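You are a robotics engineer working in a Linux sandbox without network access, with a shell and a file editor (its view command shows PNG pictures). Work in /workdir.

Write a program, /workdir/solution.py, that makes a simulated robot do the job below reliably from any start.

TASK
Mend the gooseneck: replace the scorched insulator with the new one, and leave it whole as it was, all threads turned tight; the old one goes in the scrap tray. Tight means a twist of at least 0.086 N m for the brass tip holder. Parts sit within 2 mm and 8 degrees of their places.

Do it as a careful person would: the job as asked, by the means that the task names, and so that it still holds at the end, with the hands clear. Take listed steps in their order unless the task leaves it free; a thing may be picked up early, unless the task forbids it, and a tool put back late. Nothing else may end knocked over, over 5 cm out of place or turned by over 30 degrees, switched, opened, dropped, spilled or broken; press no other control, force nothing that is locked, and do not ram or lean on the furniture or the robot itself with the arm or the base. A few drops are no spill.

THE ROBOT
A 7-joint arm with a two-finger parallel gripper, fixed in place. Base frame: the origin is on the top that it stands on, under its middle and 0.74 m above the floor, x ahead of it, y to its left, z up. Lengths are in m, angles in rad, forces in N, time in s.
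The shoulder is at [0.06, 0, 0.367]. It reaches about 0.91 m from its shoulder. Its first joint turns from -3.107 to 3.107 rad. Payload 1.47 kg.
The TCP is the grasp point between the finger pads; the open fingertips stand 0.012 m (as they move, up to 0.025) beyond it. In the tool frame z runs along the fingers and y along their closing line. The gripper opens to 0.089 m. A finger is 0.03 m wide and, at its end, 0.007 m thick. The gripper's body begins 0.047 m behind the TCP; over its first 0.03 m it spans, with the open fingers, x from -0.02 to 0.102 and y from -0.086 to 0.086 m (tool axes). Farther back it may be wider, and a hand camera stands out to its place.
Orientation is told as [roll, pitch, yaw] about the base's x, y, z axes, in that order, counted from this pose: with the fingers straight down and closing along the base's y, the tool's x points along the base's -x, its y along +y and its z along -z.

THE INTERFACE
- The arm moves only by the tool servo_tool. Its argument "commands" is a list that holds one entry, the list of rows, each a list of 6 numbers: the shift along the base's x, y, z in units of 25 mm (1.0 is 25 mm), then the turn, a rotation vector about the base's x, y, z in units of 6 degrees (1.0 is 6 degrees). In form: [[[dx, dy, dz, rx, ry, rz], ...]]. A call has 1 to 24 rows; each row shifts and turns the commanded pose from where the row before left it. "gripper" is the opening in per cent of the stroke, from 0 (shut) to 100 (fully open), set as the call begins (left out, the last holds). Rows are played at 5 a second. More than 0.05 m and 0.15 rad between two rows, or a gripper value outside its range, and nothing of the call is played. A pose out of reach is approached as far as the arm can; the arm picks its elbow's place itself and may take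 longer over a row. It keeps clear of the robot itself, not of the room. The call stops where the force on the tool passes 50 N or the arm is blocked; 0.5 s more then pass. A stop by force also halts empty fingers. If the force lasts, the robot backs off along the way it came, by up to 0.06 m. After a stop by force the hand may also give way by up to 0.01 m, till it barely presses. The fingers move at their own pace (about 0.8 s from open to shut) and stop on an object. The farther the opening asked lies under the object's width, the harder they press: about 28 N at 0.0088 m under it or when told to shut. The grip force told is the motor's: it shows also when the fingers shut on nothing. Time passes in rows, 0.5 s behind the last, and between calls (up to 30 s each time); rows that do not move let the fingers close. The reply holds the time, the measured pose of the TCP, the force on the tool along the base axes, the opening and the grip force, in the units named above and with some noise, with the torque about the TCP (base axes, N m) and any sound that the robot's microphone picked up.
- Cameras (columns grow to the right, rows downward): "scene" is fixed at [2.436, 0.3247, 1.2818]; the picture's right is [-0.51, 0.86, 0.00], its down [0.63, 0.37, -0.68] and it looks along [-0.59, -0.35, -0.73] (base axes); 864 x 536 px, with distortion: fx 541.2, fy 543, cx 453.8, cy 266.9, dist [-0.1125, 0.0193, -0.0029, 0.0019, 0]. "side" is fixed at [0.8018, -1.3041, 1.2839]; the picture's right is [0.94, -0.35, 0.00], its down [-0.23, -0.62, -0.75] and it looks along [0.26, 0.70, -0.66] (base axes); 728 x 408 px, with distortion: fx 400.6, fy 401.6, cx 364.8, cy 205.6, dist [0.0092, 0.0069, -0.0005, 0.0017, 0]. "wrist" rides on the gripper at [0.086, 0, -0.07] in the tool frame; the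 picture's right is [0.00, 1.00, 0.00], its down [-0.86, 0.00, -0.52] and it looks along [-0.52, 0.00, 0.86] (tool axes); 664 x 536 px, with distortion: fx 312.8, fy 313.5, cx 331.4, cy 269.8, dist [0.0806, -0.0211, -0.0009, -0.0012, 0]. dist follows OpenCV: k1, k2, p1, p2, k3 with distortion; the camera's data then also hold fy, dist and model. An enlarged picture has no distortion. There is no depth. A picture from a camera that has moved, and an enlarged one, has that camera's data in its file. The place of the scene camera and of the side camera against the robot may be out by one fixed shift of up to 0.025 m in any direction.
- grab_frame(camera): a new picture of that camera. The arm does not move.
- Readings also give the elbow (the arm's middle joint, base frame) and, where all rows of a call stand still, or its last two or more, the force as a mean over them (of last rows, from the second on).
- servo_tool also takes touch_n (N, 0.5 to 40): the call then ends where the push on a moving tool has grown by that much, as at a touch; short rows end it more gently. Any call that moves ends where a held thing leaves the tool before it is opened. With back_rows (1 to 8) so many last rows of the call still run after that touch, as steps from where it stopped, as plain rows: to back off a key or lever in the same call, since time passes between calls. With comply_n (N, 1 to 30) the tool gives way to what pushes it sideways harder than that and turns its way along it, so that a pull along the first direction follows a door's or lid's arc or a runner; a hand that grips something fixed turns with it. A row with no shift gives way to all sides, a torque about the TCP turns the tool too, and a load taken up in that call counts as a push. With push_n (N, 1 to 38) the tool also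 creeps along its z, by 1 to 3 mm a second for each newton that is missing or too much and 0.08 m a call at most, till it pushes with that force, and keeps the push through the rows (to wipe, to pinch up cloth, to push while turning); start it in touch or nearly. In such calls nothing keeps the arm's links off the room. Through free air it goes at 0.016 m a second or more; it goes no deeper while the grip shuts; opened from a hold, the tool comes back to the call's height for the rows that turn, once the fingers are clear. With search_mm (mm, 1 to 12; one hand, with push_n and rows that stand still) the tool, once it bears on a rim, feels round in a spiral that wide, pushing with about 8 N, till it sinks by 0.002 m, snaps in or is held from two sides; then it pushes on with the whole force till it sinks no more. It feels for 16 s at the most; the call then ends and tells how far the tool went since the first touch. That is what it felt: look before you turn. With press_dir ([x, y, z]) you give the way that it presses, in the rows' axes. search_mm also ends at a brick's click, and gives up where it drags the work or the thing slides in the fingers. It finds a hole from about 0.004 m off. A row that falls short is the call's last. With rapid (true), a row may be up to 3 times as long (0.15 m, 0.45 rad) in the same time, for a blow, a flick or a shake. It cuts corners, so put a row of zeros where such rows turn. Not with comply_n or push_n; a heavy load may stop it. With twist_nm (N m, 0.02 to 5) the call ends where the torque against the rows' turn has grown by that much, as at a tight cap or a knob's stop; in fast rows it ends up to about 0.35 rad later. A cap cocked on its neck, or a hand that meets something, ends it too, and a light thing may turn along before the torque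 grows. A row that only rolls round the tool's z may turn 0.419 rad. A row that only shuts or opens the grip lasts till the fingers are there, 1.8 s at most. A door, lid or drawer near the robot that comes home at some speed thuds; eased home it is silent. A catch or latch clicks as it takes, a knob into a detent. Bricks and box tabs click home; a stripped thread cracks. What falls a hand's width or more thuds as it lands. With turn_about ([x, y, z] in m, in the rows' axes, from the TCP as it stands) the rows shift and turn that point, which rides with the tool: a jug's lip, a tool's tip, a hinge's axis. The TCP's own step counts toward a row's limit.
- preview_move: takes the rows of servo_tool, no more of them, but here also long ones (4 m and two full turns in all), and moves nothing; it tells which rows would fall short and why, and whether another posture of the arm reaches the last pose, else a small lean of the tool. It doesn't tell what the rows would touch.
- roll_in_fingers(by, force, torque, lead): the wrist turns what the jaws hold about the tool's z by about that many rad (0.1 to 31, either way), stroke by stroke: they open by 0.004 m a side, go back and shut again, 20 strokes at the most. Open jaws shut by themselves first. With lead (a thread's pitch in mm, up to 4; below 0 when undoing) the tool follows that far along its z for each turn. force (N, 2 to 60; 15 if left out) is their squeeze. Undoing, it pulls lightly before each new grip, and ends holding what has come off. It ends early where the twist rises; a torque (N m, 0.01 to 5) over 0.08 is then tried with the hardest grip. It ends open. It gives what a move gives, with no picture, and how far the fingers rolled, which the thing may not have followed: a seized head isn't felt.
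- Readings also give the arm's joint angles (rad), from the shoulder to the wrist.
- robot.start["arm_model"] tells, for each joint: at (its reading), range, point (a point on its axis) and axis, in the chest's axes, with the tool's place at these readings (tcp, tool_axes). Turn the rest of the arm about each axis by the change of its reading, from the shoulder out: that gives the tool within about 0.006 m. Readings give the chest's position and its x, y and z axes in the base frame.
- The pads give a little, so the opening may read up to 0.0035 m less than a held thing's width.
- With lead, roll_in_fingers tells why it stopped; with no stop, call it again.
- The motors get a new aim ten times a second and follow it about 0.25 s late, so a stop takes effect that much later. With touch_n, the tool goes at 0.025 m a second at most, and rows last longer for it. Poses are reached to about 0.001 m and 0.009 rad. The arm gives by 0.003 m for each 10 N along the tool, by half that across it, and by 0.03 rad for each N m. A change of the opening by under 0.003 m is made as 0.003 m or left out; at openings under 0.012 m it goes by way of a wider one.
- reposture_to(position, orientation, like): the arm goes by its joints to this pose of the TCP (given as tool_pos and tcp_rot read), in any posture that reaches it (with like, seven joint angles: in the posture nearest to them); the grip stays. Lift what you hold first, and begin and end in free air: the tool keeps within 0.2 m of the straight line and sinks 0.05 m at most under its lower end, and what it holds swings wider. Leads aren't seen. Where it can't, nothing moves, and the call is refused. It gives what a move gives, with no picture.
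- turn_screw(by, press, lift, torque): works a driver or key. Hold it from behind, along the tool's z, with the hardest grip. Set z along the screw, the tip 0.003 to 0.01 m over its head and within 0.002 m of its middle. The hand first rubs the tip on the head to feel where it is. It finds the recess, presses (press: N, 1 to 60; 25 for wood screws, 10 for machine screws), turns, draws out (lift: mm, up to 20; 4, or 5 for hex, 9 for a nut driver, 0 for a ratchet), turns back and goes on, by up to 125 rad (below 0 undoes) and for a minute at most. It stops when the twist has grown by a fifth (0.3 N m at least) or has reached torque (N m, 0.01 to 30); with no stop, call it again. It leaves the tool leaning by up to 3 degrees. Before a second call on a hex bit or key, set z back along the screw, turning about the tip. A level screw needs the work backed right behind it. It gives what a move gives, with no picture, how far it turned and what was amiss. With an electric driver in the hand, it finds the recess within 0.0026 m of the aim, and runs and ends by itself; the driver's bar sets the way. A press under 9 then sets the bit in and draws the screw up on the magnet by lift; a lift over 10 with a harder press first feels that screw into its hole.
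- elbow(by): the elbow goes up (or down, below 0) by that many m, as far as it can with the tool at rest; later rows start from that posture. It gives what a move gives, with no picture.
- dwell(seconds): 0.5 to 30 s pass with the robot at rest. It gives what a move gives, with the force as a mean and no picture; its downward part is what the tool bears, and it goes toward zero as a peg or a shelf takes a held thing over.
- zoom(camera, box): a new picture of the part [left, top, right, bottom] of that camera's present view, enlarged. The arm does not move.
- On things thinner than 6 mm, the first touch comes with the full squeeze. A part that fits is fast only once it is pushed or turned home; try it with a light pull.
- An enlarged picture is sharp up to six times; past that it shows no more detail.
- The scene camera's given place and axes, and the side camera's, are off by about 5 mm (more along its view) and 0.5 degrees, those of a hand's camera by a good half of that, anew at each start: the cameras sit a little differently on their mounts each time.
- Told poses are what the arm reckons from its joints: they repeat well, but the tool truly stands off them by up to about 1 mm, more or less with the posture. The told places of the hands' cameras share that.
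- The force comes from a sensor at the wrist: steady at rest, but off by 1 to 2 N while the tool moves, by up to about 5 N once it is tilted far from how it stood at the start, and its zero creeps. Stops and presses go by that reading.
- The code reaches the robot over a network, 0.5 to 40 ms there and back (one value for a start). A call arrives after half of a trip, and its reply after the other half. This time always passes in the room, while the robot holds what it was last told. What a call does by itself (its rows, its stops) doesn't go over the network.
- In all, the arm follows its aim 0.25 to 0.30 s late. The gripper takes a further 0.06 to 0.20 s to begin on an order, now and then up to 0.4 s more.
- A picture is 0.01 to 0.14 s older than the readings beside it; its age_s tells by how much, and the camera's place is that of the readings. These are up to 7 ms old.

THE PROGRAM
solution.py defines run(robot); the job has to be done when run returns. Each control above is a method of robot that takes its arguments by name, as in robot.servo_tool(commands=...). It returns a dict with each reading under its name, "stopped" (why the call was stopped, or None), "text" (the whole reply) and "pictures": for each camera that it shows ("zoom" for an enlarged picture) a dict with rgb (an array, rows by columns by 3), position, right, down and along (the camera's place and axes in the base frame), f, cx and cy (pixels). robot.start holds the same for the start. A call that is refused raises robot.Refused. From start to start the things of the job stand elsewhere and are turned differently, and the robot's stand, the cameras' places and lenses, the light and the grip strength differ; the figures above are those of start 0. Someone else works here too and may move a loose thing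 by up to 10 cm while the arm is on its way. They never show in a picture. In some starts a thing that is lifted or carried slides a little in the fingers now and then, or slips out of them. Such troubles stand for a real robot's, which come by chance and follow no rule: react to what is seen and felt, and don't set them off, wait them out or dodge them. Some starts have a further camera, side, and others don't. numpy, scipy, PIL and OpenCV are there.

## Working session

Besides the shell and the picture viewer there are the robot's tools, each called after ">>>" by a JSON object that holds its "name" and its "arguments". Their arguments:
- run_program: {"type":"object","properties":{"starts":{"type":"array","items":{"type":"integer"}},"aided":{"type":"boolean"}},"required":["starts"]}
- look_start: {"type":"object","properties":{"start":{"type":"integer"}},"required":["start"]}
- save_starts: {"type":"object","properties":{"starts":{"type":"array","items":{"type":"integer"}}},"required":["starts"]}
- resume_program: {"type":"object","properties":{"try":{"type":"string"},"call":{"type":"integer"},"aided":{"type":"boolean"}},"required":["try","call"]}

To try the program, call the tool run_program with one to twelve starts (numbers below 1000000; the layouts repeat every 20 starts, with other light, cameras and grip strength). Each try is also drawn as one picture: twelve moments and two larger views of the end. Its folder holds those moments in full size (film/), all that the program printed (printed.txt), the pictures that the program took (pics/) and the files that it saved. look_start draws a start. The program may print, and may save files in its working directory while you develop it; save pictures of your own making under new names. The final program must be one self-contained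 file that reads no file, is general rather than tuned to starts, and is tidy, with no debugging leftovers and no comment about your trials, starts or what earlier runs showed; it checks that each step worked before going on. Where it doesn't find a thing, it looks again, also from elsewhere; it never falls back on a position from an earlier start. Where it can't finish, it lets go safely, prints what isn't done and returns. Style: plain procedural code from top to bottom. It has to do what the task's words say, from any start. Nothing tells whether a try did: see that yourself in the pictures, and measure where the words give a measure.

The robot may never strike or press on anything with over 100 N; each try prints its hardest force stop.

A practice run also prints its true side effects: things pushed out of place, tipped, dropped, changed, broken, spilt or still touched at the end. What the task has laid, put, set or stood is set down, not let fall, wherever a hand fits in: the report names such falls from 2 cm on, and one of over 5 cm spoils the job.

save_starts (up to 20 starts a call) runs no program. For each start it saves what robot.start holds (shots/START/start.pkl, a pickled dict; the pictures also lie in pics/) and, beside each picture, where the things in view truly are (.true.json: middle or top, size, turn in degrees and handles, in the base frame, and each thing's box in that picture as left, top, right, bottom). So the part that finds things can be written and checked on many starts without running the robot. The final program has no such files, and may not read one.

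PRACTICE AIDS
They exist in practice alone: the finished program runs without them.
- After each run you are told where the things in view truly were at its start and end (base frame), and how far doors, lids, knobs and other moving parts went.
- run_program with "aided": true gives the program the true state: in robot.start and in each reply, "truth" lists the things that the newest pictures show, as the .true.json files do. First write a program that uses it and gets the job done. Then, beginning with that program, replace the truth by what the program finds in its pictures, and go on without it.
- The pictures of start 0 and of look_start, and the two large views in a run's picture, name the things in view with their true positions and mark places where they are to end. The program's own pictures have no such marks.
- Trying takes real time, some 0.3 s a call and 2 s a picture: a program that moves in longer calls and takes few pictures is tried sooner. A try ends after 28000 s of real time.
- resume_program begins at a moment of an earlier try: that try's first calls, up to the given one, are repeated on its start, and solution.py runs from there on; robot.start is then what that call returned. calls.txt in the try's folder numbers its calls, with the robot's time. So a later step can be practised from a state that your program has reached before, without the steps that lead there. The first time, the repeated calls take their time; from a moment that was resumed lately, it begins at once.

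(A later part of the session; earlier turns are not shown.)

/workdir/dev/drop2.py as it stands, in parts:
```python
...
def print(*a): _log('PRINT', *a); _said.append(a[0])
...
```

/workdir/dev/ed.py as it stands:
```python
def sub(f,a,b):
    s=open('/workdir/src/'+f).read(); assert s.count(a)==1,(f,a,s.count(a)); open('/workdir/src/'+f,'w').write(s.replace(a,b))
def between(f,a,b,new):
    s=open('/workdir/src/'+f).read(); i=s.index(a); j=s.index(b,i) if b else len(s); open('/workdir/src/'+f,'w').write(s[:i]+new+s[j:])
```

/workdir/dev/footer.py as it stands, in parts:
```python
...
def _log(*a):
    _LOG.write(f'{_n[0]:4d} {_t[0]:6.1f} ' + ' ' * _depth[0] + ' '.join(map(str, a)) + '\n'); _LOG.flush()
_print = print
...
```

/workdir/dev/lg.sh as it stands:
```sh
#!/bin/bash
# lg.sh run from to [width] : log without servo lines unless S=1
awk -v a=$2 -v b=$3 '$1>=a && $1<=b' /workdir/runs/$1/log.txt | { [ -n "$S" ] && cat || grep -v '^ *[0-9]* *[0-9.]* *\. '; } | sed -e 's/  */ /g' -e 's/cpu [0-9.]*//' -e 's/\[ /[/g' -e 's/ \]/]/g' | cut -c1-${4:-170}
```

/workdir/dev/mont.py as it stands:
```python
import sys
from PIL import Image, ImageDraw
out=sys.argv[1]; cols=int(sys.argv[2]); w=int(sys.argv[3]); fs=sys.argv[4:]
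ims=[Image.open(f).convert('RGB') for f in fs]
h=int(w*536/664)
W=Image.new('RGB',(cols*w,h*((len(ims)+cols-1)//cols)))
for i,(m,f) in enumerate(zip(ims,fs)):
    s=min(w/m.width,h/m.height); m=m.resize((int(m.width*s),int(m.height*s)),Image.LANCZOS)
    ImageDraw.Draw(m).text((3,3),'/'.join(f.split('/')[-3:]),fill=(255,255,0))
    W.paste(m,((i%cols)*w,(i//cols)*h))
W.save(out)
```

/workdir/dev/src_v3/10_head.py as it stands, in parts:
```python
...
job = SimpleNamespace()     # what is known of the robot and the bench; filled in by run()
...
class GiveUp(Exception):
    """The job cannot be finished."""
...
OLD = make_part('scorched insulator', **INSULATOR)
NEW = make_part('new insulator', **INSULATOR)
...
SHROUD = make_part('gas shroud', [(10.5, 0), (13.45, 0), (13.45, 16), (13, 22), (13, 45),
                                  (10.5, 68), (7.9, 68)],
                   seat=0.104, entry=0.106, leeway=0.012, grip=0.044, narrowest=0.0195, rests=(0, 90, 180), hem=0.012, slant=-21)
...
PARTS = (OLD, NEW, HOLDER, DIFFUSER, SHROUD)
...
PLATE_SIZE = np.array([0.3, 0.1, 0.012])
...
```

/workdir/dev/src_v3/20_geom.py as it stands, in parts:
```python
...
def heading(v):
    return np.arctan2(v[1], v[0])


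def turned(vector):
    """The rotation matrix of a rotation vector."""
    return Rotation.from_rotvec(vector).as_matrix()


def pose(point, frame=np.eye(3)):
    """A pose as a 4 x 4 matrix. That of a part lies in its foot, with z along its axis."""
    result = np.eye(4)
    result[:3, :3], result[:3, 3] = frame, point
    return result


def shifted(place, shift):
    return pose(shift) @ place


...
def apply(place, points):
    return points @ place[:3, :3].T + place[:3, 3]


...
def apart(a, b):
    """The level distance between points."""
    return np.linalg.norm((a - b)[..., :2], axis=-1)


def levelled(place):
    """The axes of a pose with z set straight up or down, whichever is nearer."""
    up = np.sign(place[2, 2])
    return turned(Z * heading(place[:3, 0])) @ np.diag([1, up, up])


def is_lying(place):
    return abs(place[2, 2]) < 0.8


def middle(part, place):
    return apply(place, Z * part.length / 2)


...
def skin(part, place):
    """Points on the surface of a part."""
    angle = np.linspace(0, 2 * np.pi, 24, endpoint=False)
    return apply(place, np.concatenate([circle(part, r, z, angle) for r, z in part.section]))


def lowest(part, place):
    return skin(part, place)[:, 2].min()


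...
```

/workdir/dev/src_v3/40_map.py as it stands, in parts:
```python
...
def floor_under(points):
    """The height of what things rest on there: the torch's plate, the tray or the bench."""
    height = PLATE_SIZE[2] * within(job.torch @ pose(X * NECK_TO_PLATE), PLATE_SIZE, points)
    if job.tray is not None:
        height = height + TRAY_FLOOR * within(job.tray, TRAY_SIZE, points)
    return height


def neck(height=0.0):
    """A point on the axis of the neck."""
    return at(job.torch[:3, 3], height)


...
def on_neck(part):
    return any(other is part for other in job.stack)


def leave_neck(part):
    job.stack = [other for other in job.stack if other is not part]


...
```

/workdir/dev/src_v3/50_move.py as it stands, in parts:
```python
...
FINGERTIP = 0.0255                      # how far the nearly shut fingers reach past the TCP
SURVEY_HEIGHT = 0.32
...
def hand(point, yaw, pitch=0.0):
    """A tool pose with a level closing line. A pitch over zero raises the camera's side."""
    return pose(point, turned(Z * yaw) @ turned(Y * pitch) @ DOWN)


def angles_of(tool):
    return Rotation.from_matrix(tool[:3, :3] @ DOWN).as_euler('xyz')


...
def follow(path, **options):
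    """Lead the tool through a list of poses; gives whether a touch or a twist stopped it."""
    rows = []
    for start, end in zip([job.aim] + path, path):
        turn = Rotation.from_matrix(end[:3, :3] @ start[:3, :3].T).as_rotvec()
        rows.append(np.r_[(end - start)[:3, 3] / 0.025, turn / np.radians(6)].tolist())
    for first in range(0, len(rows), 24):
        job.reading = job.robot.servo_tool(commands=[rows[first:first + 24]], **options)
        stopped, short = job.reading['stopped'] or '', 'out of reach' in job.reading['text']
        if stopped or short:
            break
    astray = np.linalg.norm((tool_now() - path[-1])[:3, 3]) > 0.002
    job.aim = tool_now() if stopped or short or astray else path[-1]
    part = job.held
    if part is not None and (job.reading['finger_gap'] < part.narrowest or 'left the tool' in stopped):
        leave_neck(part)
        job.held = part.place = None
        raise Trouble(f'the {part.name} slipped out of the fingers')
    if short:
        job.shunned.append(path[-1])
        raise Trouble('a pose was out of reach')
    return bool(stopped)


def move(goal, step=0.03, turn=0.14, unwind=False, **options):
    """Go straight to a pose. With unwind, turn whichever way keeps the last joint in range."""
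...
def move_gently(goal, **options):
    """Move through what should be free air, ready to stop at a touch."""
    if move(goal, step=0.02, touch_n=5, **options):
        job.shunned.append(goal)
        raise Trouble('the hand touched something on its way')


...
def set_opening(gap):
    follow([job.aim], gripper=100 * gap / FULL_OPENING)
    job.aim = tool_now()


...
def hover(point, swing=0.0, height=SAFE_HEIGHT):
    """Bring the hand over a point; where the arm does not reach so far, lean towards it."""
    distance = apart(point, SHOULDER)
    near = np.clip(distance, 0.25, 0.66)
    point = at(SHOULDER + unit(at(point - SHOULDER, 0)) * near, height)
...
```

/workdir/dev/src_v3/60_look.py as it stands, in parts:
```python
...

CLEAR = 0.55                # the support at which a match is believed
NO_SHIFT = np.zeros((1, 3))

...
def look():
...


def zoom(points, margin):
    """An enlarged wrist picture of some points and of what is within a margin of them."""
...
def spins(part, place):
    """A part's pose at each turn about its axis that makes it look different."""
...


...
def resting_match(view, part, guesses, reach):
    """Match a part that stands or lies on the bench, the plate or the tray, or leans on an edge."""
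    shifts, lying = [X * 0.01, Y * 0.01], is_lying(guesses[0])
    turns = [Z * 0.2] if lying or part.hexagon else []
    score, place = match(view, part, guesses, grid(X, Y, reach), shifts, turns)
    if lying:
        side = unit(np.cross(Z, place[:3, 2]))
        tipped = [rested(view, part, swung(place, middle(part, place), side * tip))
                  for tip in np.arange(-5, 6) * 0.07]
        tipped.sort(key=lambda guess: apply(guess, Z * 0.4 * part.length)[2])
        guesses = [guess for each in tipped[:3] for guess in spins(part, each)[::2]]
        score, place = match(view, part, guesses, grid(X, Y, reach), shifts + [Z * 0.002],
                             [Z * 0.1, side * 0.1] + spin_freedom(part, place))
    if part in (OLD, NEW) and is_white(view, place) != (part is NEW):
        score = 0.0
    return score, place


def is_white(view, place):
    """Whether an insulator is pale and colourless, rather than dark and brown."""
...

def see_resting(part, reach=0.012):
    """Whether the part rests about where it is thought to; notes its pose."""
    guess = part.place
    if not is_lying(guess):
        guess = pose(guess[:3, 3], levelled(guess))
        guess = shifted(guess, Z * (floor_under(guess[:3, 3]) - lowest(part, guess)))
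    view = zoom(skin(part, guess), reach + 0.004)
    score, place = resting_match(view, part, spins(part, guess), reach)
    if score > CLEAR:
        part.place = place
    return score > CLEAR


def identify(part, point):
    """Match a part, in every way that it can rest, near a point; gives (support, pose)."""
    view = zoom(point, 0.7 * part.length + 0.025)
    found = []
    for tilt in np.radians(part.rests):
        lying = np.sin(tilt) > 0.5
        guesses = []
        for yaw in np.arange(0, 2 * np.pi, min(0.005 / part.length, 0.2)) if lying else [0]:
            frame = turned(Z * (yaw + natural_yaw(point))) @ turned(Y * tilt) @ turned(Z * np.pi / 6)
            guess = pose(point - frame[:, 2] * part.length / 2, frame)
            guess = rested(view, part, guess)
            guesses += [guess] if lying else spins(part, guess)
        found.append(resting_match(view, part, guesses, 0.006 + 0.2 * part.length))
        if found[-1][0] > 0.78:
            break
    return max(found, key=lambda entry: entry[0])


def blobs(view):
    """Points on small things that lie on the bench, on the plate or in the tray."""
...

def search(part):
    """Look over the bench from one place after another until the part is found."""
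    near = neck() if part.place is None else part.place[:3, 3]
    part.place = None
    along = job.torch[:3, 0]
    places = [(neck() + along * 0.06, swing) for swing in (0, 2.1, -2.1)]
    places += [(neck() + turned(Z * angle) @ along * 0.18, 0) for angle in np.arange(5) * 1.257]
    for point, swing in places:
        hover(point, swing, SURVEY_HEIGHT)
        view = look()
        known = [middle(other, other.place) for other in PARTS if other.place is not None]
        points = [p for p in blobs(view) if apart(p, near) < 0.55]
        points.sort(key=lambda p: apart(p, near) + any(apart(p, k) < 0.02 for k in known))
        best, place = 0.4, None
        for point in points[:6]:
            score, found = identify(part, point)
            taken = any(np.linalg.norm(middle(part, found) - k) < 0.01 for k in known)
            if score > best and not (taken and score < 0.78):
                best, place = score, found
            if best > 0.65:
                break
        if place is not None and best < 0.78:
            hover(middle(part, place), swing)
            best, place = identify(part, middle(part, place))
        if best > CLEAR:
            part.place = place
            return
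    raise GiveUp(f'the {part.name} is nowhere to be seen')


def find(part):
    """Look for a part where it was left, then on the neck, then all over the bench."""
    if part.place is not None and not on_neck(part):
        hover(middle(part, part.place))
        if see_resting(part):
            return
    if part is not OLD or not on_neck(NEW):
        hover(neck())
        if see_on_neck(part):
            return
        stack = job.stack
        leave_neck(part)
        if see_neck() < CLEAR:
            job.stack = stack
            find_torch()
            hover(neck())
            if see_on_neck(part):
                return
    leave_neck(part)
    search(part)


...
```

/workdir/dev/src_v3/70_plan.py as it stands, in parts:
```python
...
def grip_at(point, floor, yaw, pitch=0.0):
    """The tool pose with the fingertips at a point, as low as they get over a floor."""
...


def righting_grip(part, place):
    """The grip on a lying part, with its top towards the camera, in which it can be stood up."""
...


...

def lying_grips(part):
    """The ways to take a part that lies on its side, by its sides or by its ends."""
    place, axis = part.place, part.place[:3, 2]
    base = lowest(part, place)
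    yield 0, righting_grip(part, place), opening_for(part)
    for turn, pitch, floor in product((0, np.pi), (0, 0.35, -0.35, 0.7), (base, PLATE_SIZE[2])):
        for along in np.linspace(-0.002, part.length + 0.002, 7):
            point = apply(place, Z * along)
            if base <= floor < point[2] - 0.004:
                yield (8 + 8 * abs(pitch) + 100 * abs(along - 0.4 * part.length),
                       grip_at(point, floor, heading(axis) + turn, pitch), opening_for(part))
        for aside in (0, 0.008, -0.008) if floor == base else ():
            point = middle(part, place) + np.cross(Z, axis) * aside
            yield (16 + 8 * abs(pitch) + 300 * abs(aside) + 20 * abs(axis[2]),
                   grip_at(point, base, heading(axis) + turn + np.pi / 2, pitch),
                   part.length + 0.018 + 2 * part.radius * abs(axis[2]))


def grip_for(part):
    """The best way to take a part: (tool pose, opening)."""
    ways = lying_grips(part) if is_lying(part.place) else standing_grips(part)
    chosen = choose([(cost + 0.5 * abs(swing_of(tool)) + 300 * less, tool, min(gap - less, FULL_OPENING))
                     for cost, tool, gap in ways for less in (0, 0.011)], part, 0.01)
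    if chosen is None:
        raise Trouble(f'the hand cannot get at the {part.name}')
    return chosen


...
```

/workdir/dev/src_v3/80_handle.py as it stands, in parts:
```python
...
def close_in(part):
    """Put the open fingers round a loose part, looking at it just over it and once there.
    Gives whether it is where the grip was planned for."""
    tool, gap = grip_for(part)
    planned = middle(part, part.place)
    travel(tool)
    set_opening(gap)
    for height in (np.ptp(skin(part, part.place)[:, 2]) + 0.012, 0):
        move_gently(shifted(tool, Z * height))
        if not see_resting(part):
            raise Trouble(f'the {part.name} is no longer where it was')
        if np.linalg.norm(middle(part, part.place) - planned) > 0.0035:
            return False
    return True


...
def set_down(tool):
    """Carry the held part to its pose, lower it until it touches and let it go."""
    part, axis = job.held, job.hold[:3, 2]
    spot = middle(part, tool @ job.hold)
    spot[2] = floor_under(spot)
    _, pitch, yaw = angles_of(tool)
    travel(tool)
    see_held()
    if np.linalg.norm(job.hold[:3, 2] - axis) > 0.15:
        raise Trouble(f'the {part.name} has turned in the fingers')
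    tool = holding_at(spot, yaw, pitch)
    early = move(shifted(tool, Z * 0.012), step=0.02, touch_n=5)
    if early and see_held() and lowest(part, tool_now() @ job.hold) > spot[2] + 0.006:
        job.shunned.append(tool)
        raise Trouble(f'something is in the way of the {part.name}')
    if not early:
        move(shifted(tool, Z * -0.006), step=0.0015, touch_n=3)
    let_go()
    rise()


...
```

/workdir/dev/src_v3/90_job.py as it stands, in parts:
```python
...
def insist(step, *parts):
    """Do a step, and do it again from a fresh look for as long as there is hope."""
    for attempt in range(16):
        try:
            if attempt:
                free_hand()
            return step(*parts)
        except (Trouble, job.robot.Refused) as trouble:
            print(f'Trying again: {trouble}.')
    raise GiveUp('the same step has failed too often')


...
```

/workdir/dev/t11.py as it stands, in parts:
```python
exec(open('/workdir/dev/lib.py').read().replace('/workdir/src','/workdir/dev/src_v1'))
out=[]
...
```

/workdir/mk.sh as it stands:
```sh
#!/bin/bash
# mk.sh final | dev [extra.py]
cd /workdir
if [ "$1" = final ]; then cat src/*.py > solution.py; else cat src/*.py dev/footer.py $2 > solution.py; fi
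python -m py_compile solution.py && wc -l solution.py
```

View /tmp/m.png

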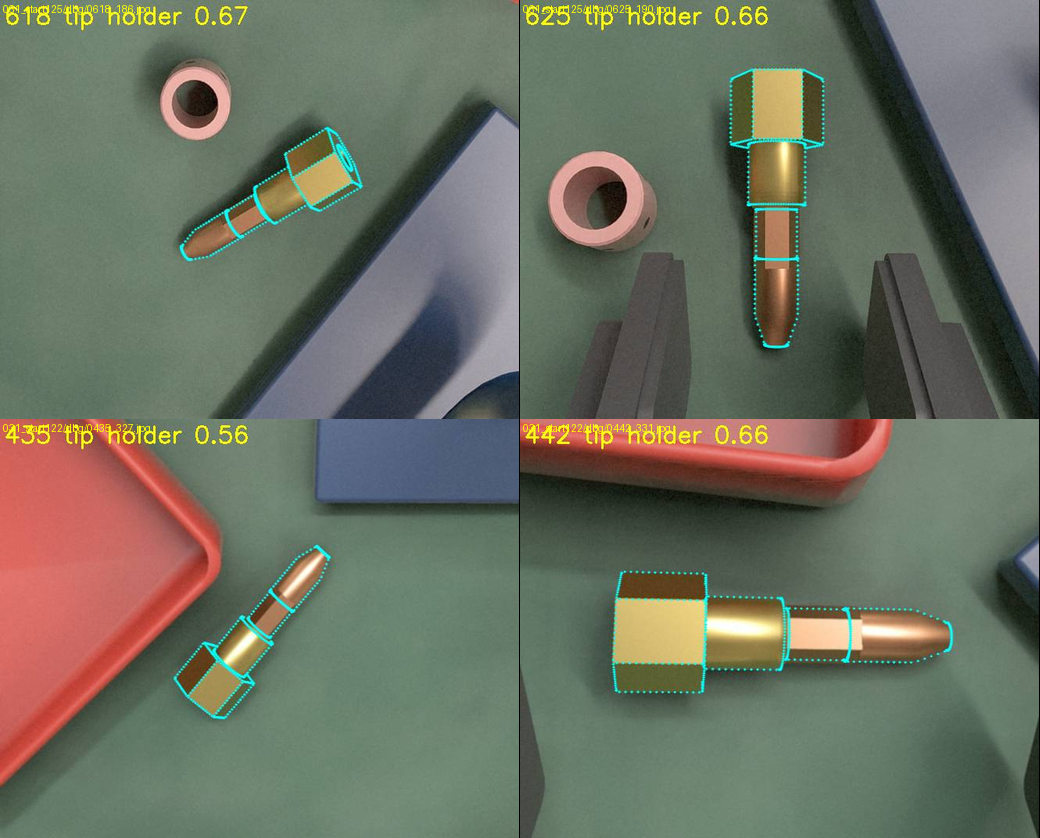

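```bash
cd /workdir; S=1 dev/lg.sh 031_start125 55 68 190 | grep -v "match\|identify"; echo; S=1 dev/lg.sh 031_start122 790 806 190 | grep -v "identify"
```

```text
 57 64.2 = search None at <[0.0503 0.2469 0.0134] z[0.83 -0.56 -0.] x56> ERR [-0.5 -0.2 -0.8] tilt 90 yaw 56.0 
 57 64.2 take gas shroud
 57 64.2 close_in gas shroud
 57 64.2 grip_for gas shroud
 57 64.2 = grip_for (<[0.0802 0.2266 0.0304] z[-0.3 0.2 -0.93] x-34>, 0.045) 
 58 74.3 . 17 p [0.0812, 0.2263, 0.214] r [0.001, -0.368, 2.541] F [-0.1, 0.1, 0.3] Tz 0.0 g 0.03 j7 1.504 
 59 75.2 . 1 {'gripper': 50.6} p [0.0813, 0.2268, 0.2139] r [0.003, -0.368, 2.541] F [0.0, 0.2, 0.2] Tz 0.0 g 0.0448 j7 1.503 
 60 80.3 . 8 {'touch_n': 5} p [0.0804, 0.2271, 0.1324] r [0.001, -0.368, 2.543] F [0.2, 0.0, 0.2] Tz 0.0 g 0.0448 j7 2.429 
 60 80.3 PRINT Trying again: a pose was out of reach.
 60 80.3 free_hand
 61 82.3 . 7 p [0.0805, 0.2273, 0.2153] r [-0.004, -0.368, 2.543] F [0.1, 0.1, -0.3] Tz 0.0 g 0.0448 j7 2.388 
 62 84.3 . 0 {'seconds': 1.5} p [0.0806, 0.2273, 0.2149] r [-0.002, -0.368, 2.543] F [0.2, -0.1, -0.5] Tz -0.01 g 0.0448 j7 2.388 
 62 84.3 put_on gas shroud
 62 84.3 find gas shroud
 62 84.3 straighten_arm
 63 85.6 . 4 p [0.0804, 0.2274, 0.3201] r [-0.003, -0.367, 2.543] F [-0.3, 0.6, -0.1] Tz 0.0 g 0.0448 j7 2.484 
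 64 87.6 . 0 {'position': [0.0804, 0.2274, 0.3201], 'orientation': [-0.003, -0.367, 2.543], 'like': [np.float64(1.4812085058898061), 0.3, 0, 1.8, 0, 1.1, np.float64(2.079801159479599)]} p [0
 65 91.8 . 18 p [0.0807, 0.2492, 0.2155] r [-0.002, -0.005, -1.648] F [0.0, 0.2, 0.2] Tz 0.0 g 0.0448 j7 -0.024 
 65 91.8 see_resting gas shroud
 66 91.8 = see_resting True at <[0.0504 0.2464 0.0139] z[0.83 -0.56 -0.01] x57> ERR [-0.5 -0.8 -0.4] tilt 90 yaw 56.0 
 66 91.8 take gas shroud
 66 91.8 close_in gas shroud
 66 91.8 grip_for gas shroud
 66 91.8 = grip_for (<[0.0686 0.234 0.027] z[0. 0. -1.] x146>, 0.045) 
 67 94.2 . 8 p [0.0691, 0.2338, 0.2156] r [0.0, -0.004, -0.597] F [0.2, -0.2, -0.2] Tz -0.01 g 0.0448 j7 -0.909 
 68 94.9 . 1 {'gripper': 50.6} p [0.0693, 0.2339, 0.2158] r [0.0, -0.002, -0.601] F [0.0, 0.0, -0.1] Tz 0.0 g 0.0448 j7 -0.908 

 790 1555.8 match new insulator 0.82 <[0.6187 0.2955 0.] z[0. 0. 1.] x-122>
 790 1555.8 = search None at <[0.6187 0.2955 0.] z[0. 0. 1.] x-122> ERR [78.7 -48.5 -4.] tilt 108 yaw -40.0 
 790 1555.8 take new insulator
 790 1555.8 close_in new insulator
 790 1555.8 grip_for new insulator
 790 1555.8 = grip_for (<[0.6187 0.2955 0.031] z[0. 0. -1.] x43>, 0.045) 
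 791 1557.0 . 2 p [0.6186, 0.2957, 0.2151] r [0.0, 0.005, -2.395] F [0.4, -0.4, -0.5] Tz -0.01 g 0.0301 j7 -0.241 
 792 1558.2 . 1 {'gripper': 50.7} p [0.6186, 0.2957, 0.215] r [0.0, 0.005, -2.395] F [0.5, -0.3, -0.5] Tz -0.01 g 0.0448 j7 -0.241 
 793 1565.0 . 8 {'touch_n': 5} p [0.6186, 0.2957, 0.0577] r [0.0, -0.002, -2.395] F [0.5, -0.2, -0.7] Tz -0.01 g 0.0448 j7 -0.229 
 793 1565.0 see_resting new insulator
 794 1565.0 match new insulator 0.57 <[0.619 0.2958 0.] z[0. 0. 1.] x-122>
 794 1565.0 = see_resting True at <[0.619 0.2958 0.] z[0. 0. 1.] x-122> ERR [79. -48.2 -4.] tilt 108 yaw -40.0 
 795 1566.7 . 2 {'touch_n': 5} p [0.6183, 0.2959, 0.0317] r [0.0, -0.004, -2.395] F [0.7, -0.1, -0.3] Tz -0.01 g 0.0448 j7 -0.229 
 795 1566.7 see_resting new insulator
 796 1566.7 match new insulator 0.43 <[0.6188 0.2958 0.] z[0. 0. 1.] x-122>
 796 1566.7 = see_resting False at <[0.619 0.2958 0.] z[0. 0. 1.] x-122> ERR [79. -48.2 -4.] tilt 108 yaw -40.0 
 796 1566.7 PRINT Trying again: the new insulator is no longer where it was.
 796 1566.7 free_hand
 797 1570.5 . 16 p [0.6182, 0.2951, 0.2151] r [0.0, -0.004, -2.395] F [0.6, -0.2, -0.8] Tz 0.0 g 0.0448 j7 -0.234 
 798 1572.5 . 0 {'seconds': 1.5} p [0.6184, 0.2951, 0.215] r [0.0, -0.004, -2.395] F [0.6, -0.2, -0.6] Tz -0.01 g 0.0448 j7 -0.234 
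 798 1572.5 put_on new insulator
 798 1572.5 find new insulator
 799 1573.5 . 2 p [0.6189, 0.2961, 0.2152] r [0.0, -0.003, -2.656] F [0.5, -0.3, -0.4] Tz -0.01 g 0.0448 j7 0.009 
 799 1573.5 see_resting new insulator
 800 1573.5 match new insulator 0.82 <[0.6186 0.2956 0.] z[0. 0. 1.] x-122>
 800 1573.5 = see_resting True at <[0.6186 0.2956 0.] z[0. 0. 1.] x-122> ERR [78.6 -48.4 -4.] tilt 108 yaw -40.0 
 800 1573.5 take new insulator
 800 1573.5 close_in new insulator
 800 1573.5 grip_for new insulator
 800 1573.5 = grip_for (<[0.6186 0.2956 0.031] z[0. 0. -1.] x43>, 0.045) 
 801 1574.7 . 2 p [0.6184, 0.2951, 0.215] r [0.0, -0.004, -2.396] F [0.6, -0.4, -0.3] Tz -0.01 g 0.0448 j7 -0.23 
 802 1575.4 . 1 {'gripper': 50.7} p [0.6184, 0.2956, 0.2151] r [0.0, -0.004, -2.398] F [0.4, -0.2, -0.6] Tz -0.01 g 0.0448 j7 -0.229 
 803 1582.2 . 8 {'touch_n': 5} p [0.6179, 0.2959, 0.0569] r [0.0, -0.002, -2.389] F [0.5, -0.3, -0.5] Tz -0.01 g 0.0448 j7 -0.223 
 803 1582.2 see_resting new insulator
 804 1582.2 match new insulator 0.57 <[0.6189 0.2959 0.] z[0. 0. 1.] x-122>
 804 1582.2 = see_resting True at <[0.6189 0.2959 0.] z[0. 0. 1.] x-122> ERR [78.9 -48.1 -4.] tilt 108 yaw -40.0 
 805 1583.9 . 2 {'touch_n': 5} p [0.6182, 0.2959, 0.0306] r [0.0, -0.002, -2.389] F [0.5, -0.1, -0.4] Tz 0.01 g 0.0448 j7 -0.222 
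 805 1583.9 see_resting new insulator
 806 1583.9 match new insulator 0.40 <[0.6189 0.2959 0.] z[0. 0. 1.] x-122>
 806 1583.9 = see_resting False at <[0.6189 0.2959 0.] z[0. 0. 1.] x-122> ERR [78.9 -48.1 -4.] tilt 108 yaw -40.0 
 806 1583.9 PRINT Trying again: the new insulator is no longer where it was.
 806 1583.9 free_hand
```

```bash
cd /workdir; dev/lg.sh 031_start122 147 185 170 | grep -v "match\|identify"; echo; dev/lg.sh 031_start120 70 260 170 | grep -v "match\|identify\|MOVED" | head -50
```

```text
 147 245.6 INJECT DROP gas shroud 0.025905287188858643
 149 247.9 free_hand
 150 249.0 MOVED copper gas shroud [0.641, -0.06, -0.563] -> [0.581, -0.033, -0.71] tilt 130
 151 251.0 MOVED copper gas shroud [0.581, -0.033, -0.71] -> [0.551, -0.016, -0.726] tilt 90
 151 251.0 put_on gas shroud
 151 251.0 find gas shroud
 152 251.9 see_on_neck gas shroud
 153 251.9 = see_on_neck False 
 153 251.9 see_neck
 154 251.9 = see_neck 0.778 neck [0.5288 0.2763] yaw -175.5 TRUE -175.0 [0.529, 0.275, 0.136] 
 154 251.9 search gas shroud
 167 278.8 = search None at <[0.3794 0.4974 0.0141] z[-0.74 -0.67 0.05] x-53> ERR [-196.8 490.6 741.9] tilt 90 yaw -120.0 
 167 278.8 take gas shroud
 167 278.8 close_in gas shroud
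 167 278.8 grip_for gas shroud
 167 278.8 PRINT Trying again: the hand cannot get at the gas shroud.
 167 278.8 free_hand
 168 283.8 put_on gas shroud
 168 283.8 find gas shroud
 169 287.5 see_resting gas shroud
 170 287.5 = see_resting False at <[0.3794 0.4974 0.0141] z[-0.74 -0.67 0.05] x-53> ERR [-196.8 490.6 741.9] tilt 90 yaw -120.0 
 171 290.1 see_on_neck gas shroud
 172 290.1 = see_on_neck False at <[0.3794 0.4974 0.0141] z[-0.74 -0.67 0.05] x-53> ERR [-196.8 490.6 741.9] tilt 90 yaw -120.0 
 172 290.1 see_neck
 173 290.1 = see_neck 0.778 neck [0.5291 0.2766] yaw -175.5 TRUE -175.0 [0.529, 0.275, 0.136] 
 173 290.1 search gas shroud

 70 84.8 = see_held True hold <[-0.0008 0.0002 0.0465] z[0.06 -0. -1.] x-180> at <[0.5289 0.2039 0.1902] z[0.05 0.03 1.] x-156> ERR [-0.4 -0.2 0.2] tilt 3 yaw -171.0 
 71 85.7 INJECT DROP gas shroud 0.021778504412084197
 73 87.9 free_hand
 75 91.0 put_on gas shroud
 75 91.0 find gas shroud
 76 92.0 see_on_neck gas shroud
 77 92.0 = see_on_neck False 
 77 92.0 see_neck
 78 92.0 = see_neck 0.760 neck [0.5289 0.2025] yaw -175.5 TRUE -176.0 [0.53, 0.203, 0.136] 
 78 92.0 search gas shroud
 109 174.2 = search None at <[0.5544 0.2541 0.0248] z[0.08 -0.99 0.09] x-5> ERR [-86.1 -103.6 753.9] tilt 90 yaw 165.0 
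 109 174.2 take gas shroud
 109 174.2 close_in gas shroud
 109 174.2 grip_for gas shroud
 109 174.2 = grip_for (<[0.5554 0.241 0.0418] z[0.03 -0.34 -0.94] x94>, 0.045) 
 112 187.2 see_resting gas shroud
 113 187.2 = see_resting False at <[0.5544 0.2541 0.0248] z[0.08 -0.99 0.09] x-5> ERR [-86.1 -103.6 753.9] tilt 90 yaw 165.0 
 113 187.2 PRINT Trying again: the gas shroud is no longer where it was.
 113 187.2 free_hand
 115 192.2 put_on gas shroud
 115 192.2 find gas shroud
 116 195.9 see_resting gas shroud
 117 195.9 = see_resting True at <[0.5633 0.2551 0.0261] z[0.07 -1. -0.02] x6> ERR [-77.2 -102.8 751.6] tilt 90 yaw 165.0 
 117 195.9 take gas shroud
 117 195.9 close_in gas shroud
 117 195.9 grip_for gas shroud
 117 195.9 = grip_for (<[0.5642 0.2418 0.0428] z[0.03 -0.34 -0.94] x94>, 0.045) 
 120 206.5 see_resting gas shroud
 121 206.5 = see_resting False at <[0.5633 0.2551 0.0261] z[0.07 -1. -0.02] x6> ERR [-77.2 -102.8 751.6] tilt 90 yaw 165.0 
 121 206.5 PRINT Trying again: the gas shroud is no longer where it was.
 121 206.5 free_hand
 123 211.6 put_on gas shroud
 123 211.6 find gas shroud
 124 214.5 see_resting gas shroud
 125 214.5 = see_resting False at <[0.5633 0.2551 0.0261] z[0.07 -1. -0.02] x6> ERR [-77.2 -102.8 751.6] tilt 90 yaw 165.0 
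 126 215.7 see_on_neck gas shroud
 127 215.7 = see_on_neck False at <[0.5633 0.2551 0.0261] z[0.07 -1. -0.02] x6> ERR [-77.2 -102.8 751.6] tilt 90 yaw 165.0 
 127 215.7 see_neck
 128 215.7 = see_neck 0.797 neck [0.5288 0.2025] yaw -175.5 TRUE -176.0 [0.53, 0.203, 0.136] 
 128 215.7 search gas shroud
 157 272.6 straighten_arm
 204 414.3 = search None at <[0.5766 0.2455 0.0227] z[-0.99 -0.04 0.14] x-102> ERR [-100. -79.8 753.6] tilt 90 yaw 165.0 
 204 414.3 take gas shroud
 204 414.3 close_in gas shroud
 204 414.3 grip_for gas shroud
 204 414.3 = grip_for (<[0.5636 0.245 0.0424] z[-0.34 -0.01 -0.94] x2>, 0.045) 
 207 425.8 see_resting gas shroud
 208 425.8 = see_resting False at <[0.5766 0.2455 0.0227] z[-0.99 -0.04 0.14] x-102> ERR [-100. -79.8 753.6] tilt 90 yaw 165.0 
 208 425.8 PRINT Trying again: the gas shroud is no longer where it was.
 208 425.8 free_hand
```

```bash
cd /workdir; python dev/mont.py /tmp/m.png 3 400 $(ls runs/031_start122/dbg/0800* | tail -1) $(ls runs/031_start122/dbg/0794* | tail -1) $(ls runs/031_start122/dbg/0796* | tail -1); grep -c . runs/031_start125/log.txt; S=1 dev/lg.sh 031_start125 68 176 170 | grep -B1 "PRINT" | grep -v "PRINT\|^--" | cut -c1-140; dev/lg.sh 031_start125 57 176 170 | grep "= grip_for"
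```

```text
2564
 69 99.0 . 8 {'touch_n': 5} p [0.0687, 0.2338, 0.1277] r [0.0, -0.004, -0.601] F [-0.2, 0.3, -0.1] Tz 0.0 g 0.0448 j7 -0.909 
 76 114.0 . 8 {'touch_n': 5} p [0.0702, 0.2336, 0.1274] r [-0.004, -0.005, 2.548] F [0.1, 0.2, 0.0] Tz -0.01 g 0.0448 j7 1.768 
 83 129.4 . 8 {'touch_n': 5} p [0.0759, 0.2285, 0.1316] r [0.002, 0.346, -0.593] F [-0.2, 0.0, 0.0] Tz -0.01 g 0.0448 j7 -1.025 
 90 143.9 . 8 {'touch_n': 5} p [0.0714, 0.2324, 0.1321] r [0.0, -0.354, -0.596] F [0.1, 0.0, 0.0] Tz -0.01 g 0.0448 j7 -0.426 
 97 159.7 . 8 {'touch_n': 5} p [0.0725, 0.231, 0.1314] r [-0.002, 0.349, 2.541] F [0.0, 0.0, -0.1] Tz -0.01 g 0.0448 j7 2.529 
 105 176.6 . 8 {'touch_n': 5} p [0.0828, 0.2242, 0.1323] r [-0.004, 0.7, -0.602] F [-0.2, 0.2, -0.2] Tz 0.0 g 0.0448 j7 -1.171 
 117 198.8 . 8 {'touch_n': 5} p [0.0792, 0.2272, 0.1172] r [-0.003, -0.004, -2.164] F [-0.4, -0.2, 0.2] Tz -0.02 g 0.0867 j7 0.391 
 124 214.5 . 8 {'touch_n': 5} p [0.0791, 0.2261, 0.117] r [0.0, 0.005, 0.97] F [-0.2, 0.1, -0.1] Tz -0.01 g 0.0867 j7 -2.269 
 131 231.2 . 8 {'touch_n': 5} p [0.0685, 0.2338, 0.1278] r [-0.005, 0.0, -0.597] F [0.1, 0.2, 0.1] Tz -0.02 g 0.0448 j7 -0.911 
 138 246.3 . 8 {'touch_n': 5} p [0.0683, 0.2336, 0.1272] r [0.002, 0.002, 2.543] F [0.1, 0.5, -0.1] Tz -0.01 g 0.0448 j7 1.801 
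 145 261.9 . 8 {'touch_n': 5} p [0.0758, 0.2281, 0.1311] r [0.002, 0.346, -0.595] F [-0.2, 0.2, -0.1] Tz -0.01 g 0.0448 j7 -1.033 
 152 276.4 . 8 {'touch_n': 5} p [0.0725, 0.2318, 0.1315] r [0.0, -0.355, -0.597] F [-0.3, 0.2, 0.2] Tz 0.0 g 0.0448 j7 -0.426 
 159 293.4 . 8 {'touch_n': 5} p [0.0761, 0.2291, 0.132] r [0.002, -0.346, 2.544] F [-0.2, 0.2, 0.1] Tz -0.01 g 0.0448 j7 2.487 
 168 314.1 . 8 {'touch_n': 5} p [0.0719, 0.2321, 0.1314] r [-0.002, 0.354, 2.544] F [-0.2, -0.3, 0.0] Tz 0.01 g 0.0448 j7 2.206 
 176 331.3 . 8 {'touch_n': 5} p [0.0821, 0.2242, 0.132] r [0.002, 0.696, -0.597] F [0.1, 0.4, 0.1] Tz 0.01 g 0.0448 j7 -1.157 
 57 64.2 = grip_for (<[0.0802 0.2266 0.0304] z[-0.3 0.2 -0.93] x-34>, 0.045) 
 66 91.8 = grip_for (<[0.0686 0.234 0.027] z[0. 0. -1.] x146>, 0.045) 
 73 105.3 = grip_for (<[0.0691 0.2338 0.0268] z[0. 0. -1.] x-34>, 0.045) 
 80 121.7 = grip_for (<[0.0762 0.2287 0.0299] z[-0.28 0.19 -0.94] x146>, 0.045) 
 87 136.2 = grip_for (<[0.0719 0.2322 0.0305] z[0.28 -0.19 -0.94] x146>, 0.045) 
 94 150.6 = grip_for (<[0.0715 0.2318 0.0301] z[0.28 -0.19 -0.94] x-34>, 0.045) 
 101 167.8 = grip_for (<[0.0825 0.2243 0.0308] z[-0.53 0.36 -0.76] x146>, 0.045) 
 112 188.3 = grip_for (<[0.0789 0.2273 0.0267] z[0. 0. -1.] x56>, 0.086) 
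 121 204.6 = grip_for (<[0.0788 0.2269 0.0263] z[0. 0. -1.] x-124>, 0.086) 
 128 223.3 = grip_for (<[0.0688 0.2337 0.0269] z[0. 0. -1.] x146>, 0.045) 
 135 237.5 = grip_for (<[0.0689 0.2338 0.0268] z[0. 0. -1.] x-34>, 0.045) 
 142 254.0 = grip_for (<[0.0764 0.2286 0.03] z[-0.28 0.19 -0.94] x146>, 0.045) 
 149 268.6 = grip_for (<[0.0719 0.2316 0.0301] z[0.28 -0.19 -0.94] x146>, 0.045) 
 156 283.1 = grip_for (<[0.0763 0.2285 0.0299] z[-0.28 0.19 -0.94] x-34>, 0.045) 
 165 304.9 = grip_for (<[0.0718 0.2321 0.0306] z[0.28 -0.19 -0.94] x-34>, 0.045) 
 172 322.2 = grip_for (<[0.0825 0.2245 0.0313] z[-0.53 0.36 -0.76] x146>, 0.045) 
```

View /tmp/m.png

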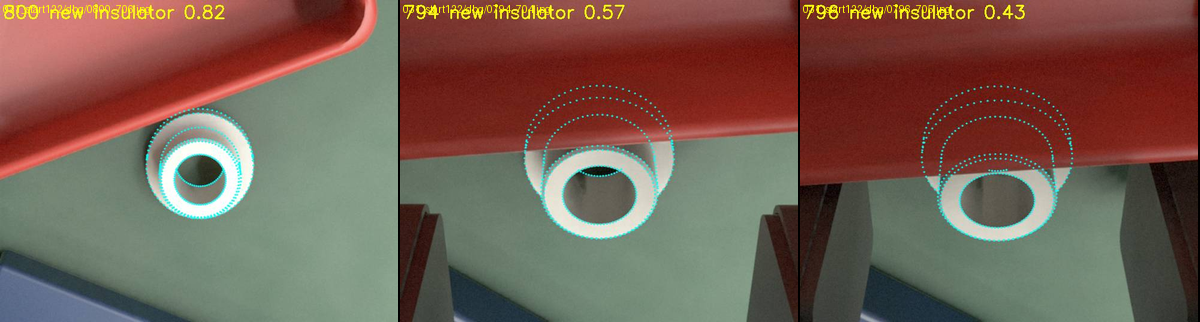

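```bash
cd /workdir; for r in runs/031_* runs/029_* runs/030_*; do grep -B1 "= search" $r/log.txt | grep -v "^--" | sed 's/  */ /g' | paste - - | awk -v r=${r#runs/} '{s=$0; match(s,/identify \([0-9.]*/); sc=substr(s,RSTART+10,RLENGTH-10); match(s,/ERR \[[^]]*\]/); e=substr(s,RSTART,RLENGTH); match(s,/at <\[[^]]*\] z\[[^]]*\]/); a=substr(s,RSTART,RLENGTH); if (sc+0<0.72) print r,$1,sc,a,e}'; done
```

```text
031_start120 109 0.604 at <[0.5544 0.2541 0.0248] z[ 0.08 -0.99 0.09] ERR [ -86.1 -103.6 753.9]
031_start120 204 0.631 at <[0.5766 0.2455 0.0227] z[-0.99 -0.04 0.14] ERR [-100. -79.8 753.6]
031_start121 312 0.669 at <[0.2556 0.4625 0.012 ] z[0. 0. 1.] ERR [0.6 0.5 0. ]
031_start121 460 0.654 at <[0.2536 0.394 0.0099] z[ 0.86 -0.5 -0.11] ERR [ 0.7 0. -0.1]
031_start122 167 0.596 at <[0.3794 0.4974 0.0141] z[-0.74 -0.67 0.05] ERR [-196.8 490.6 741.9]
031_start122 435 0.561 at <[0.6025 0.3899 0.0098] z[-0.58 -0.81 -0.11] ERR [ 57.3 92.2 -135.3]
031_start122 484 0.642 at <[0.5925 0.3699 0.0104] z[-0.69 -0.71 -0.11] ERR [ 44. 75. -134.6]
031_start122 537 0.592 at <[0.5916 0.3641 0.0107] z[-0.79 -0.6 -0.11] ERR [ 40.4 72.4 -134.4]
031_start122 578 0.639 at <[0.5904 0.3594 0.0118] z[-0.86 -0.5 -0.12] ERR [ 37.3 70.5 -133.7]
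031_start125 407 0.613 at <[0.2494 0.5562 0.0094] z[ 0.83 0.55 -0.1 ] ERR [ 92.6 51.5 -135.5]
031_start125 618 0.674 at <[0.1318 0.5774 0.0108] z[-0.88 -0.47 -0.12] ERR [ -72.7 44.3 -134.5]
029_start120 96 0.615 at <[0.3349 0.4555 0.0122] z[-0.71 -0.7 0.03] ERR [ 32.7 378.7 -0.8]
029_start120 355 0.710 at <[0.4713 0.2275 0.0225] z[-0.95 0.3 -0.11] ERR [-0.3 -0.2 0.3]
029_start121 326 0.622 at <[0.2479 0.4748 0.0221] z[-0.51 0.86 -0.07] ERR [0.7 0.8 1.2]
029_start121 370 0.645 at <[0.3222 0.46 0.0098] z[ 0.21 -0.97 -0.11] ERR [ 1. -0.3 -0.4]
029_start121 796 0.584 at <[0.0802 0.4535 0.0139] z[-1. 0.05 -0.01] ERR [-1884.8 455.8 742.8]
029_start122 186 0.560 at <[0.6537 0.2927 0.0175] z[0.74 0.67 0.08] ERR [181.9 132.3 746.4]
029_start122 501 0.655 at <[0.5456 0.4159 0.0096] z[ 0.43 -0.9 -0.11] ERR [-1.4 0.7 -0.4]
029_start122 893 0.592 at <[0.5343 0.3938 0.0133] z[-0.68 0.73 -0.01] ERR [-141.5 31.9 -1.8]
029_start125 49 0.712 at <[0.1941 0.4732 0.014 ] z[ 0.88 -0.47 0.07] ERR [-1.1 -0.9 -2.5]
029_start125 365 0.672 at <[0.2167 0.597 0.012 ] z[-0.39 -0.9 0.19] ERR [-1.1 -0.3 2.3]
030_start29 190 0.693 at <[0.1152 0.4529 0.0103] z[ 0.23 -0.97 -0.12] ERR [-1.2 0.8 0. ]
030_start29 230 0.650 at <[0.3178 0.3092 0.0106] z[ 0.12 -0.99 -0.12] ERR [0. 0.6 0.3]
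```

```bash
cd /workdir; for r in runs/02[689]_* runs/03*; do grep -B1 "= see_resting\|= identify" $r/log.txt | grep "match gas shroud" | sed 's/  */ /g' | awk -v r=${r#runs/} '{if ($6>0.5 && $0 !~ /z\[0\. 0\. 1\.\]/) printf "%s:%s:%s ", substr(r,1,3) substr(r,10), $1, $6}'; done | fold -w 200
```

```text
028504:272:0.88 028504:276:0.63 028504:291:0.93 028504:295:0.86 028504:309:0.91 028504:313:0.87 028807:259:0.52 028807:367:0.52 028807:472:0.53 029120:109:0.88 029120:113:0.92 029120:115:0.93 029122:5
0:0.79 029122:54:0.86 029122:56:0.86 029122:70:0.90 029122:74:0.91 029122:76:0.86 029122:189:0.52 029125:57:0.62 029125:65:0.63 029125:73:0.63 029125:77:0.51 029125:81:0.62 029125:89:0.64 029125:97:0.
64 029125:105:0.64 029125:113:0.64 029125:121:0.64 029125:129:0.64 029125:137:0.66 029125:145:0.64 029125:153:0.64 029125:161:0.64 029125:169:0.62 031120:117:0.55 031120:125:0.55 031120:212:0.51 03112
2:50:0.93 031122:54:0.86 031122:56:0.85 031122:70:0.89 031122:74:0.90 031122:76:0.86 031125:57:0.85 031125:66:0.81 031125:73:0.82 031125:80:0.82 031125:87:0.81 031125:94:0.83 031125:101:0.79 031125:11
2:0.82 031125:121:0.82 031125:128:0.82 031125:135:0.81 031125:142:0.82 031125:149:0.82 031125:156:0.82 031125:165:0.83 031125:172:0.82 
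```

```bash
cd /workdir; cat > /tmp/e1.py <<'EOF'
import sys; sys.path.insert(0,'/workdir/dev')
from ed import *
# deferred acceptance in search
between('60_look.py','def search(part):','def find(part):','''def likeliest_blob(part, near):
    """Which of the small things in view looks most like a part; gives (support, pose)."""
    known = [middle(other, other.place) for other in PARTS if other.place is not None]
    points = [point for point in blobs(look()) if apart(point, near) < 0.55]
    points.sort(key=lambda p: apart(p, near) + any(apart(p, k) < 0.02 for k in known))
    best, found = 0.0, None
    for point in points[:6]:
        score, place = identify(part, point)
        taken = any(np.linalg.norm(middle(part, place) - k) < 0.01 for k in known)
        if score > best and not (taken and score < CERTAIN):
            best, found = score, place
        if best > LIKELY:
            break
    return best, found


def search(part):
    """Look over the bench from one place after another until the part is found."""
    near = neck() if part.place is None else part.place[:3, 3]
    part.place = None
    along = job.torch[:3, 0]
    places = [(neck() + along * 0.06, swing) for swing in (0, 2.1, -2.1)]
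    places += [(neck() + turned(Z * angle) @ along * 0.18, 0) for angle in np.arange(5) * 1.257]
    best, found = CLEAR, None
    for point, swing in places:
        hover(point, swing, SURVEY_HEIGHT)
        score, place = likeliest_blob(part, near)
        if FAINT < score < CERTAIN:
            hover(middle(part, place), swing)
            score, place = identify(part, middle(part, place))
        if score > best:
            best, found = score, place
        if best > LIKELY:
            break
    if found is None:
        raise GiveUp(f'the {part.name} is nowhere to be seen')
    part.place = found


''')
sub('60_look.py','''CLEAR = 0.55                # the support at which a match is believed
''','''FAINT, CLEAR, LIKELY, CERTAIN = 0.38, 0.55, 0.65, 0.78      # grades of support for a match
''')
sub('60_look.py','''    if part in (OLD, NEW) and is_white(view, place) != (part is NEW):
        score = 0.0
    return score, place
''','''    return score, place
''')
between('60_look.py','def see_resting(','def identify(','''def see_resting(part, enough=CLEAR):
    """Whether the part rests about where it is thought to; notes its pose."""
    guess = part.place
    if not is_lying(guess):
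        guess = pose(guess[:3, 3], levelled(guess))
        guess = shifted(guess, Z * (floor_under(guess[:3, 3]) - lowest(part, guess)))
    score, place = resting_match(zoom(skin(part, guess), 0.016), part, spins(part, guess), 0.012)
    if score > enough:
        part.place = place
    return score > enough


''')
sub('60_look.py','''        if found[-1][0] > 0.78:
            break
    return max(found, key=lambda entry: entry[0])
''','''        if found[-1][0] > CERTAIN:
            break
    score, place = max(found, key=lambda entry: entry[0])
    if part in (OLD, NEW) and is_white(view, place) != (part is NEW):
        score = 0.0
    return score, place
''')
sub('80_handle.py','if not see_resting(part):','if not see_resting(part, FAINT):')
# shunning in one place
sub('50_move.py','''        job.shunned.append(path[-1])
''','')
sub('50_move.py','''        job.shunned.append(goal)
''','')
sub('80_handle.py','''        job.shunned.append(tool)
''','')
sub('90_job.py','''            print(f'Trying again: {trouble}.')
''','''            print(f'Trying again: {trouble}.')
            job.shunned.append(job.aim)
''')
between('70_plan.py','def lying_grips(','def grip_for(','''def lying_grips(part):
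    """The ways to take a part that lies on its side, by its sides or by its ends."""
    place, axis = part.place, part.place[:3, 2]
    base = lowest(part, place)
    grips = [(0, righting_grip(part, place), np.any)]
    for turn, pitch in product((0, np.pi), (0, 0.35, -0.35, 0.7)):
        yaw = heading(axis) + turn
        for along, floor in product(np.linspace(-0.002, part.length + 0.002, 7),
                                    (base, max(base, PLATE_SIZE[2]))):
            grips.append((8 + 8 * abs(pitch) + 100 * abs(along - 0.4 * part.length),
                          grip_at(apply(place, Z * along), floor, yaw, pitch), np.any))
        for aside in (0, 0.008, -0.008):
            point = middle(part, place) + np.cross(Z, axis) * aside
            grips.append((16 + 8 * abs(pitch) + 300 * abs(aside) + 20 * abs(axis[2]),
                          grip_at(point, base, yaw + np.pi / 2, pitch), np.all))
    for cost, tool, enough in grips:    # the pads have to cover any, or all, of the part's axis
        hold = np.linalg.inv(tool) @ place
        x, y, _ = skin(part, hold).T
        width = 2 * np.abs(y[np.abs(x) < 0.018]).max(initial=0)
        x, _, z = apply(hold, np.linspace(0, Z * part.length, 15)).T
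        if enough((np.abs(x) < 0.0135) & (z < FINGERTIP - 1.7 * width ** 2 - 0.0015)):
            yield cost, tool, width + 0.018


''')
EOF
python /tmp/e1.py; grep -n "see_resting\|0\.78\|0\.65" src/*.py; cat dev/drop.py | head -50
```

```text
src/60_look.py:5:FAINT, CLEAR, LIKELY, CERTAIN = 0.38, 0.55, 0.65, 0.78      # grades of support for a match
src/60_look.py:124:def see_resting(part, enough=CLEAR):
src/60_look.py:221:        if see_resting(part):
src/80_handle.py:34:        if not see_resting(part, FAINT):

# ---- injected drops: scenario by hundreds of the start number
import re as _re
_m = _re.findall(r'start(\d+)', _os.getcwd()); _S = int(_m[-1]) if _m else -1
_log('CWD', _os.getcwd())
# scenario: (part, which lift of that part, height over the lift's start, tilt, sideways)
_SC = {1: (HOLDER, 1, 0.06, 0, 0), 2: (DIFFUSER, 1, 0.06, 0, 0.004), 3: (OLD, 1, 0.06, 0, 0.008), 4: (NEW, 1, 0.05, 0.9, 0),
       5: (SHROUD, 2, 0.04, 0.6, 0), 6: (DIFFUSER, 2, 0.03, 0.9, 0), 7: (HOLDER, 2, 0.04, 0.6, 0), 8: (SHROUD, 1, 0.075, 0, 0.02),
       9: (NEW, 1, 0.06, 1.2, 0)}.get(_S // 100)
_lifts = {}; _lift = lift
def lift(part):
    _lifts[part.name] = _lifts.get(part.name, 0) + 1
    if _SC and part is _SC[0] and _lifts[part.name] == _SC[1]:
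        job.held, job.hold_seen = part, True; leave_neck(part)
        move(shifted(job.aim, Z * _SC[2]), step=0.012)
        _, p, y = angles_of(job.aim)
        move(hand(job.aim[:3, 3] + X * _SC[4], y, p + _SC[3]))
        _log('INJECT DROP')
        job.robot.servo_tool(commands=[[[0] * 6]], gripper=45)
        set_opening(0)
    return _lift(part)
```

```bash
cd /workdir; cat > dev/drop3.py <<'EOF'

import re as _re
_S = int(_re.findall(r'start(\d+)', _os.getcwd())[-1]); _rng = np.random.default_rng(_S)
_lifts = {}; _lift = lift
def lift(part):
    was_on = on_neck(part)
    _lifts[part.name] = _lifts.get(part.name, 0) + 1
    key = (part.name, was_on)
    if key not in _lifts and not is_lying(part.place) and not (was_on and part is SHROUD):
        _lifts[key] = 1
        job.held, job.hold_seen = part, True; leave_neck(part)
        move(shifted(job.aim, Z * 0.012), step=0.002)
        move(shifted(job.aim, Z * _rng.uniform(0.035, 0.055)), step=0.012)
        _, p, y = angles_of(job.aim); a = _rng.uniform(0, 6.28)
        move(hand(job.aim[:3, 3] + np.array([np.cos(a), np.sin(a), 0]) * _rng.uniform(0, 0.012), y, p + _rng.uniform(0.2, 0.7) * (not was_on)))
        _log('INJECT DROP', part.name); _print('drop', part.name, was_on)
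        job.robot.servo_tool(commands=[[[0] * 6]], gripper=45)
        set_opening(0)
    return _lift(part)
_said = []
def print(*a):
    _log('PRINT', *a)
    if 'Trying' not in a[0]: _print(*a)
EOF
./mk.sh dev dev/drop3.py
```

```text
1606 solution.py
```

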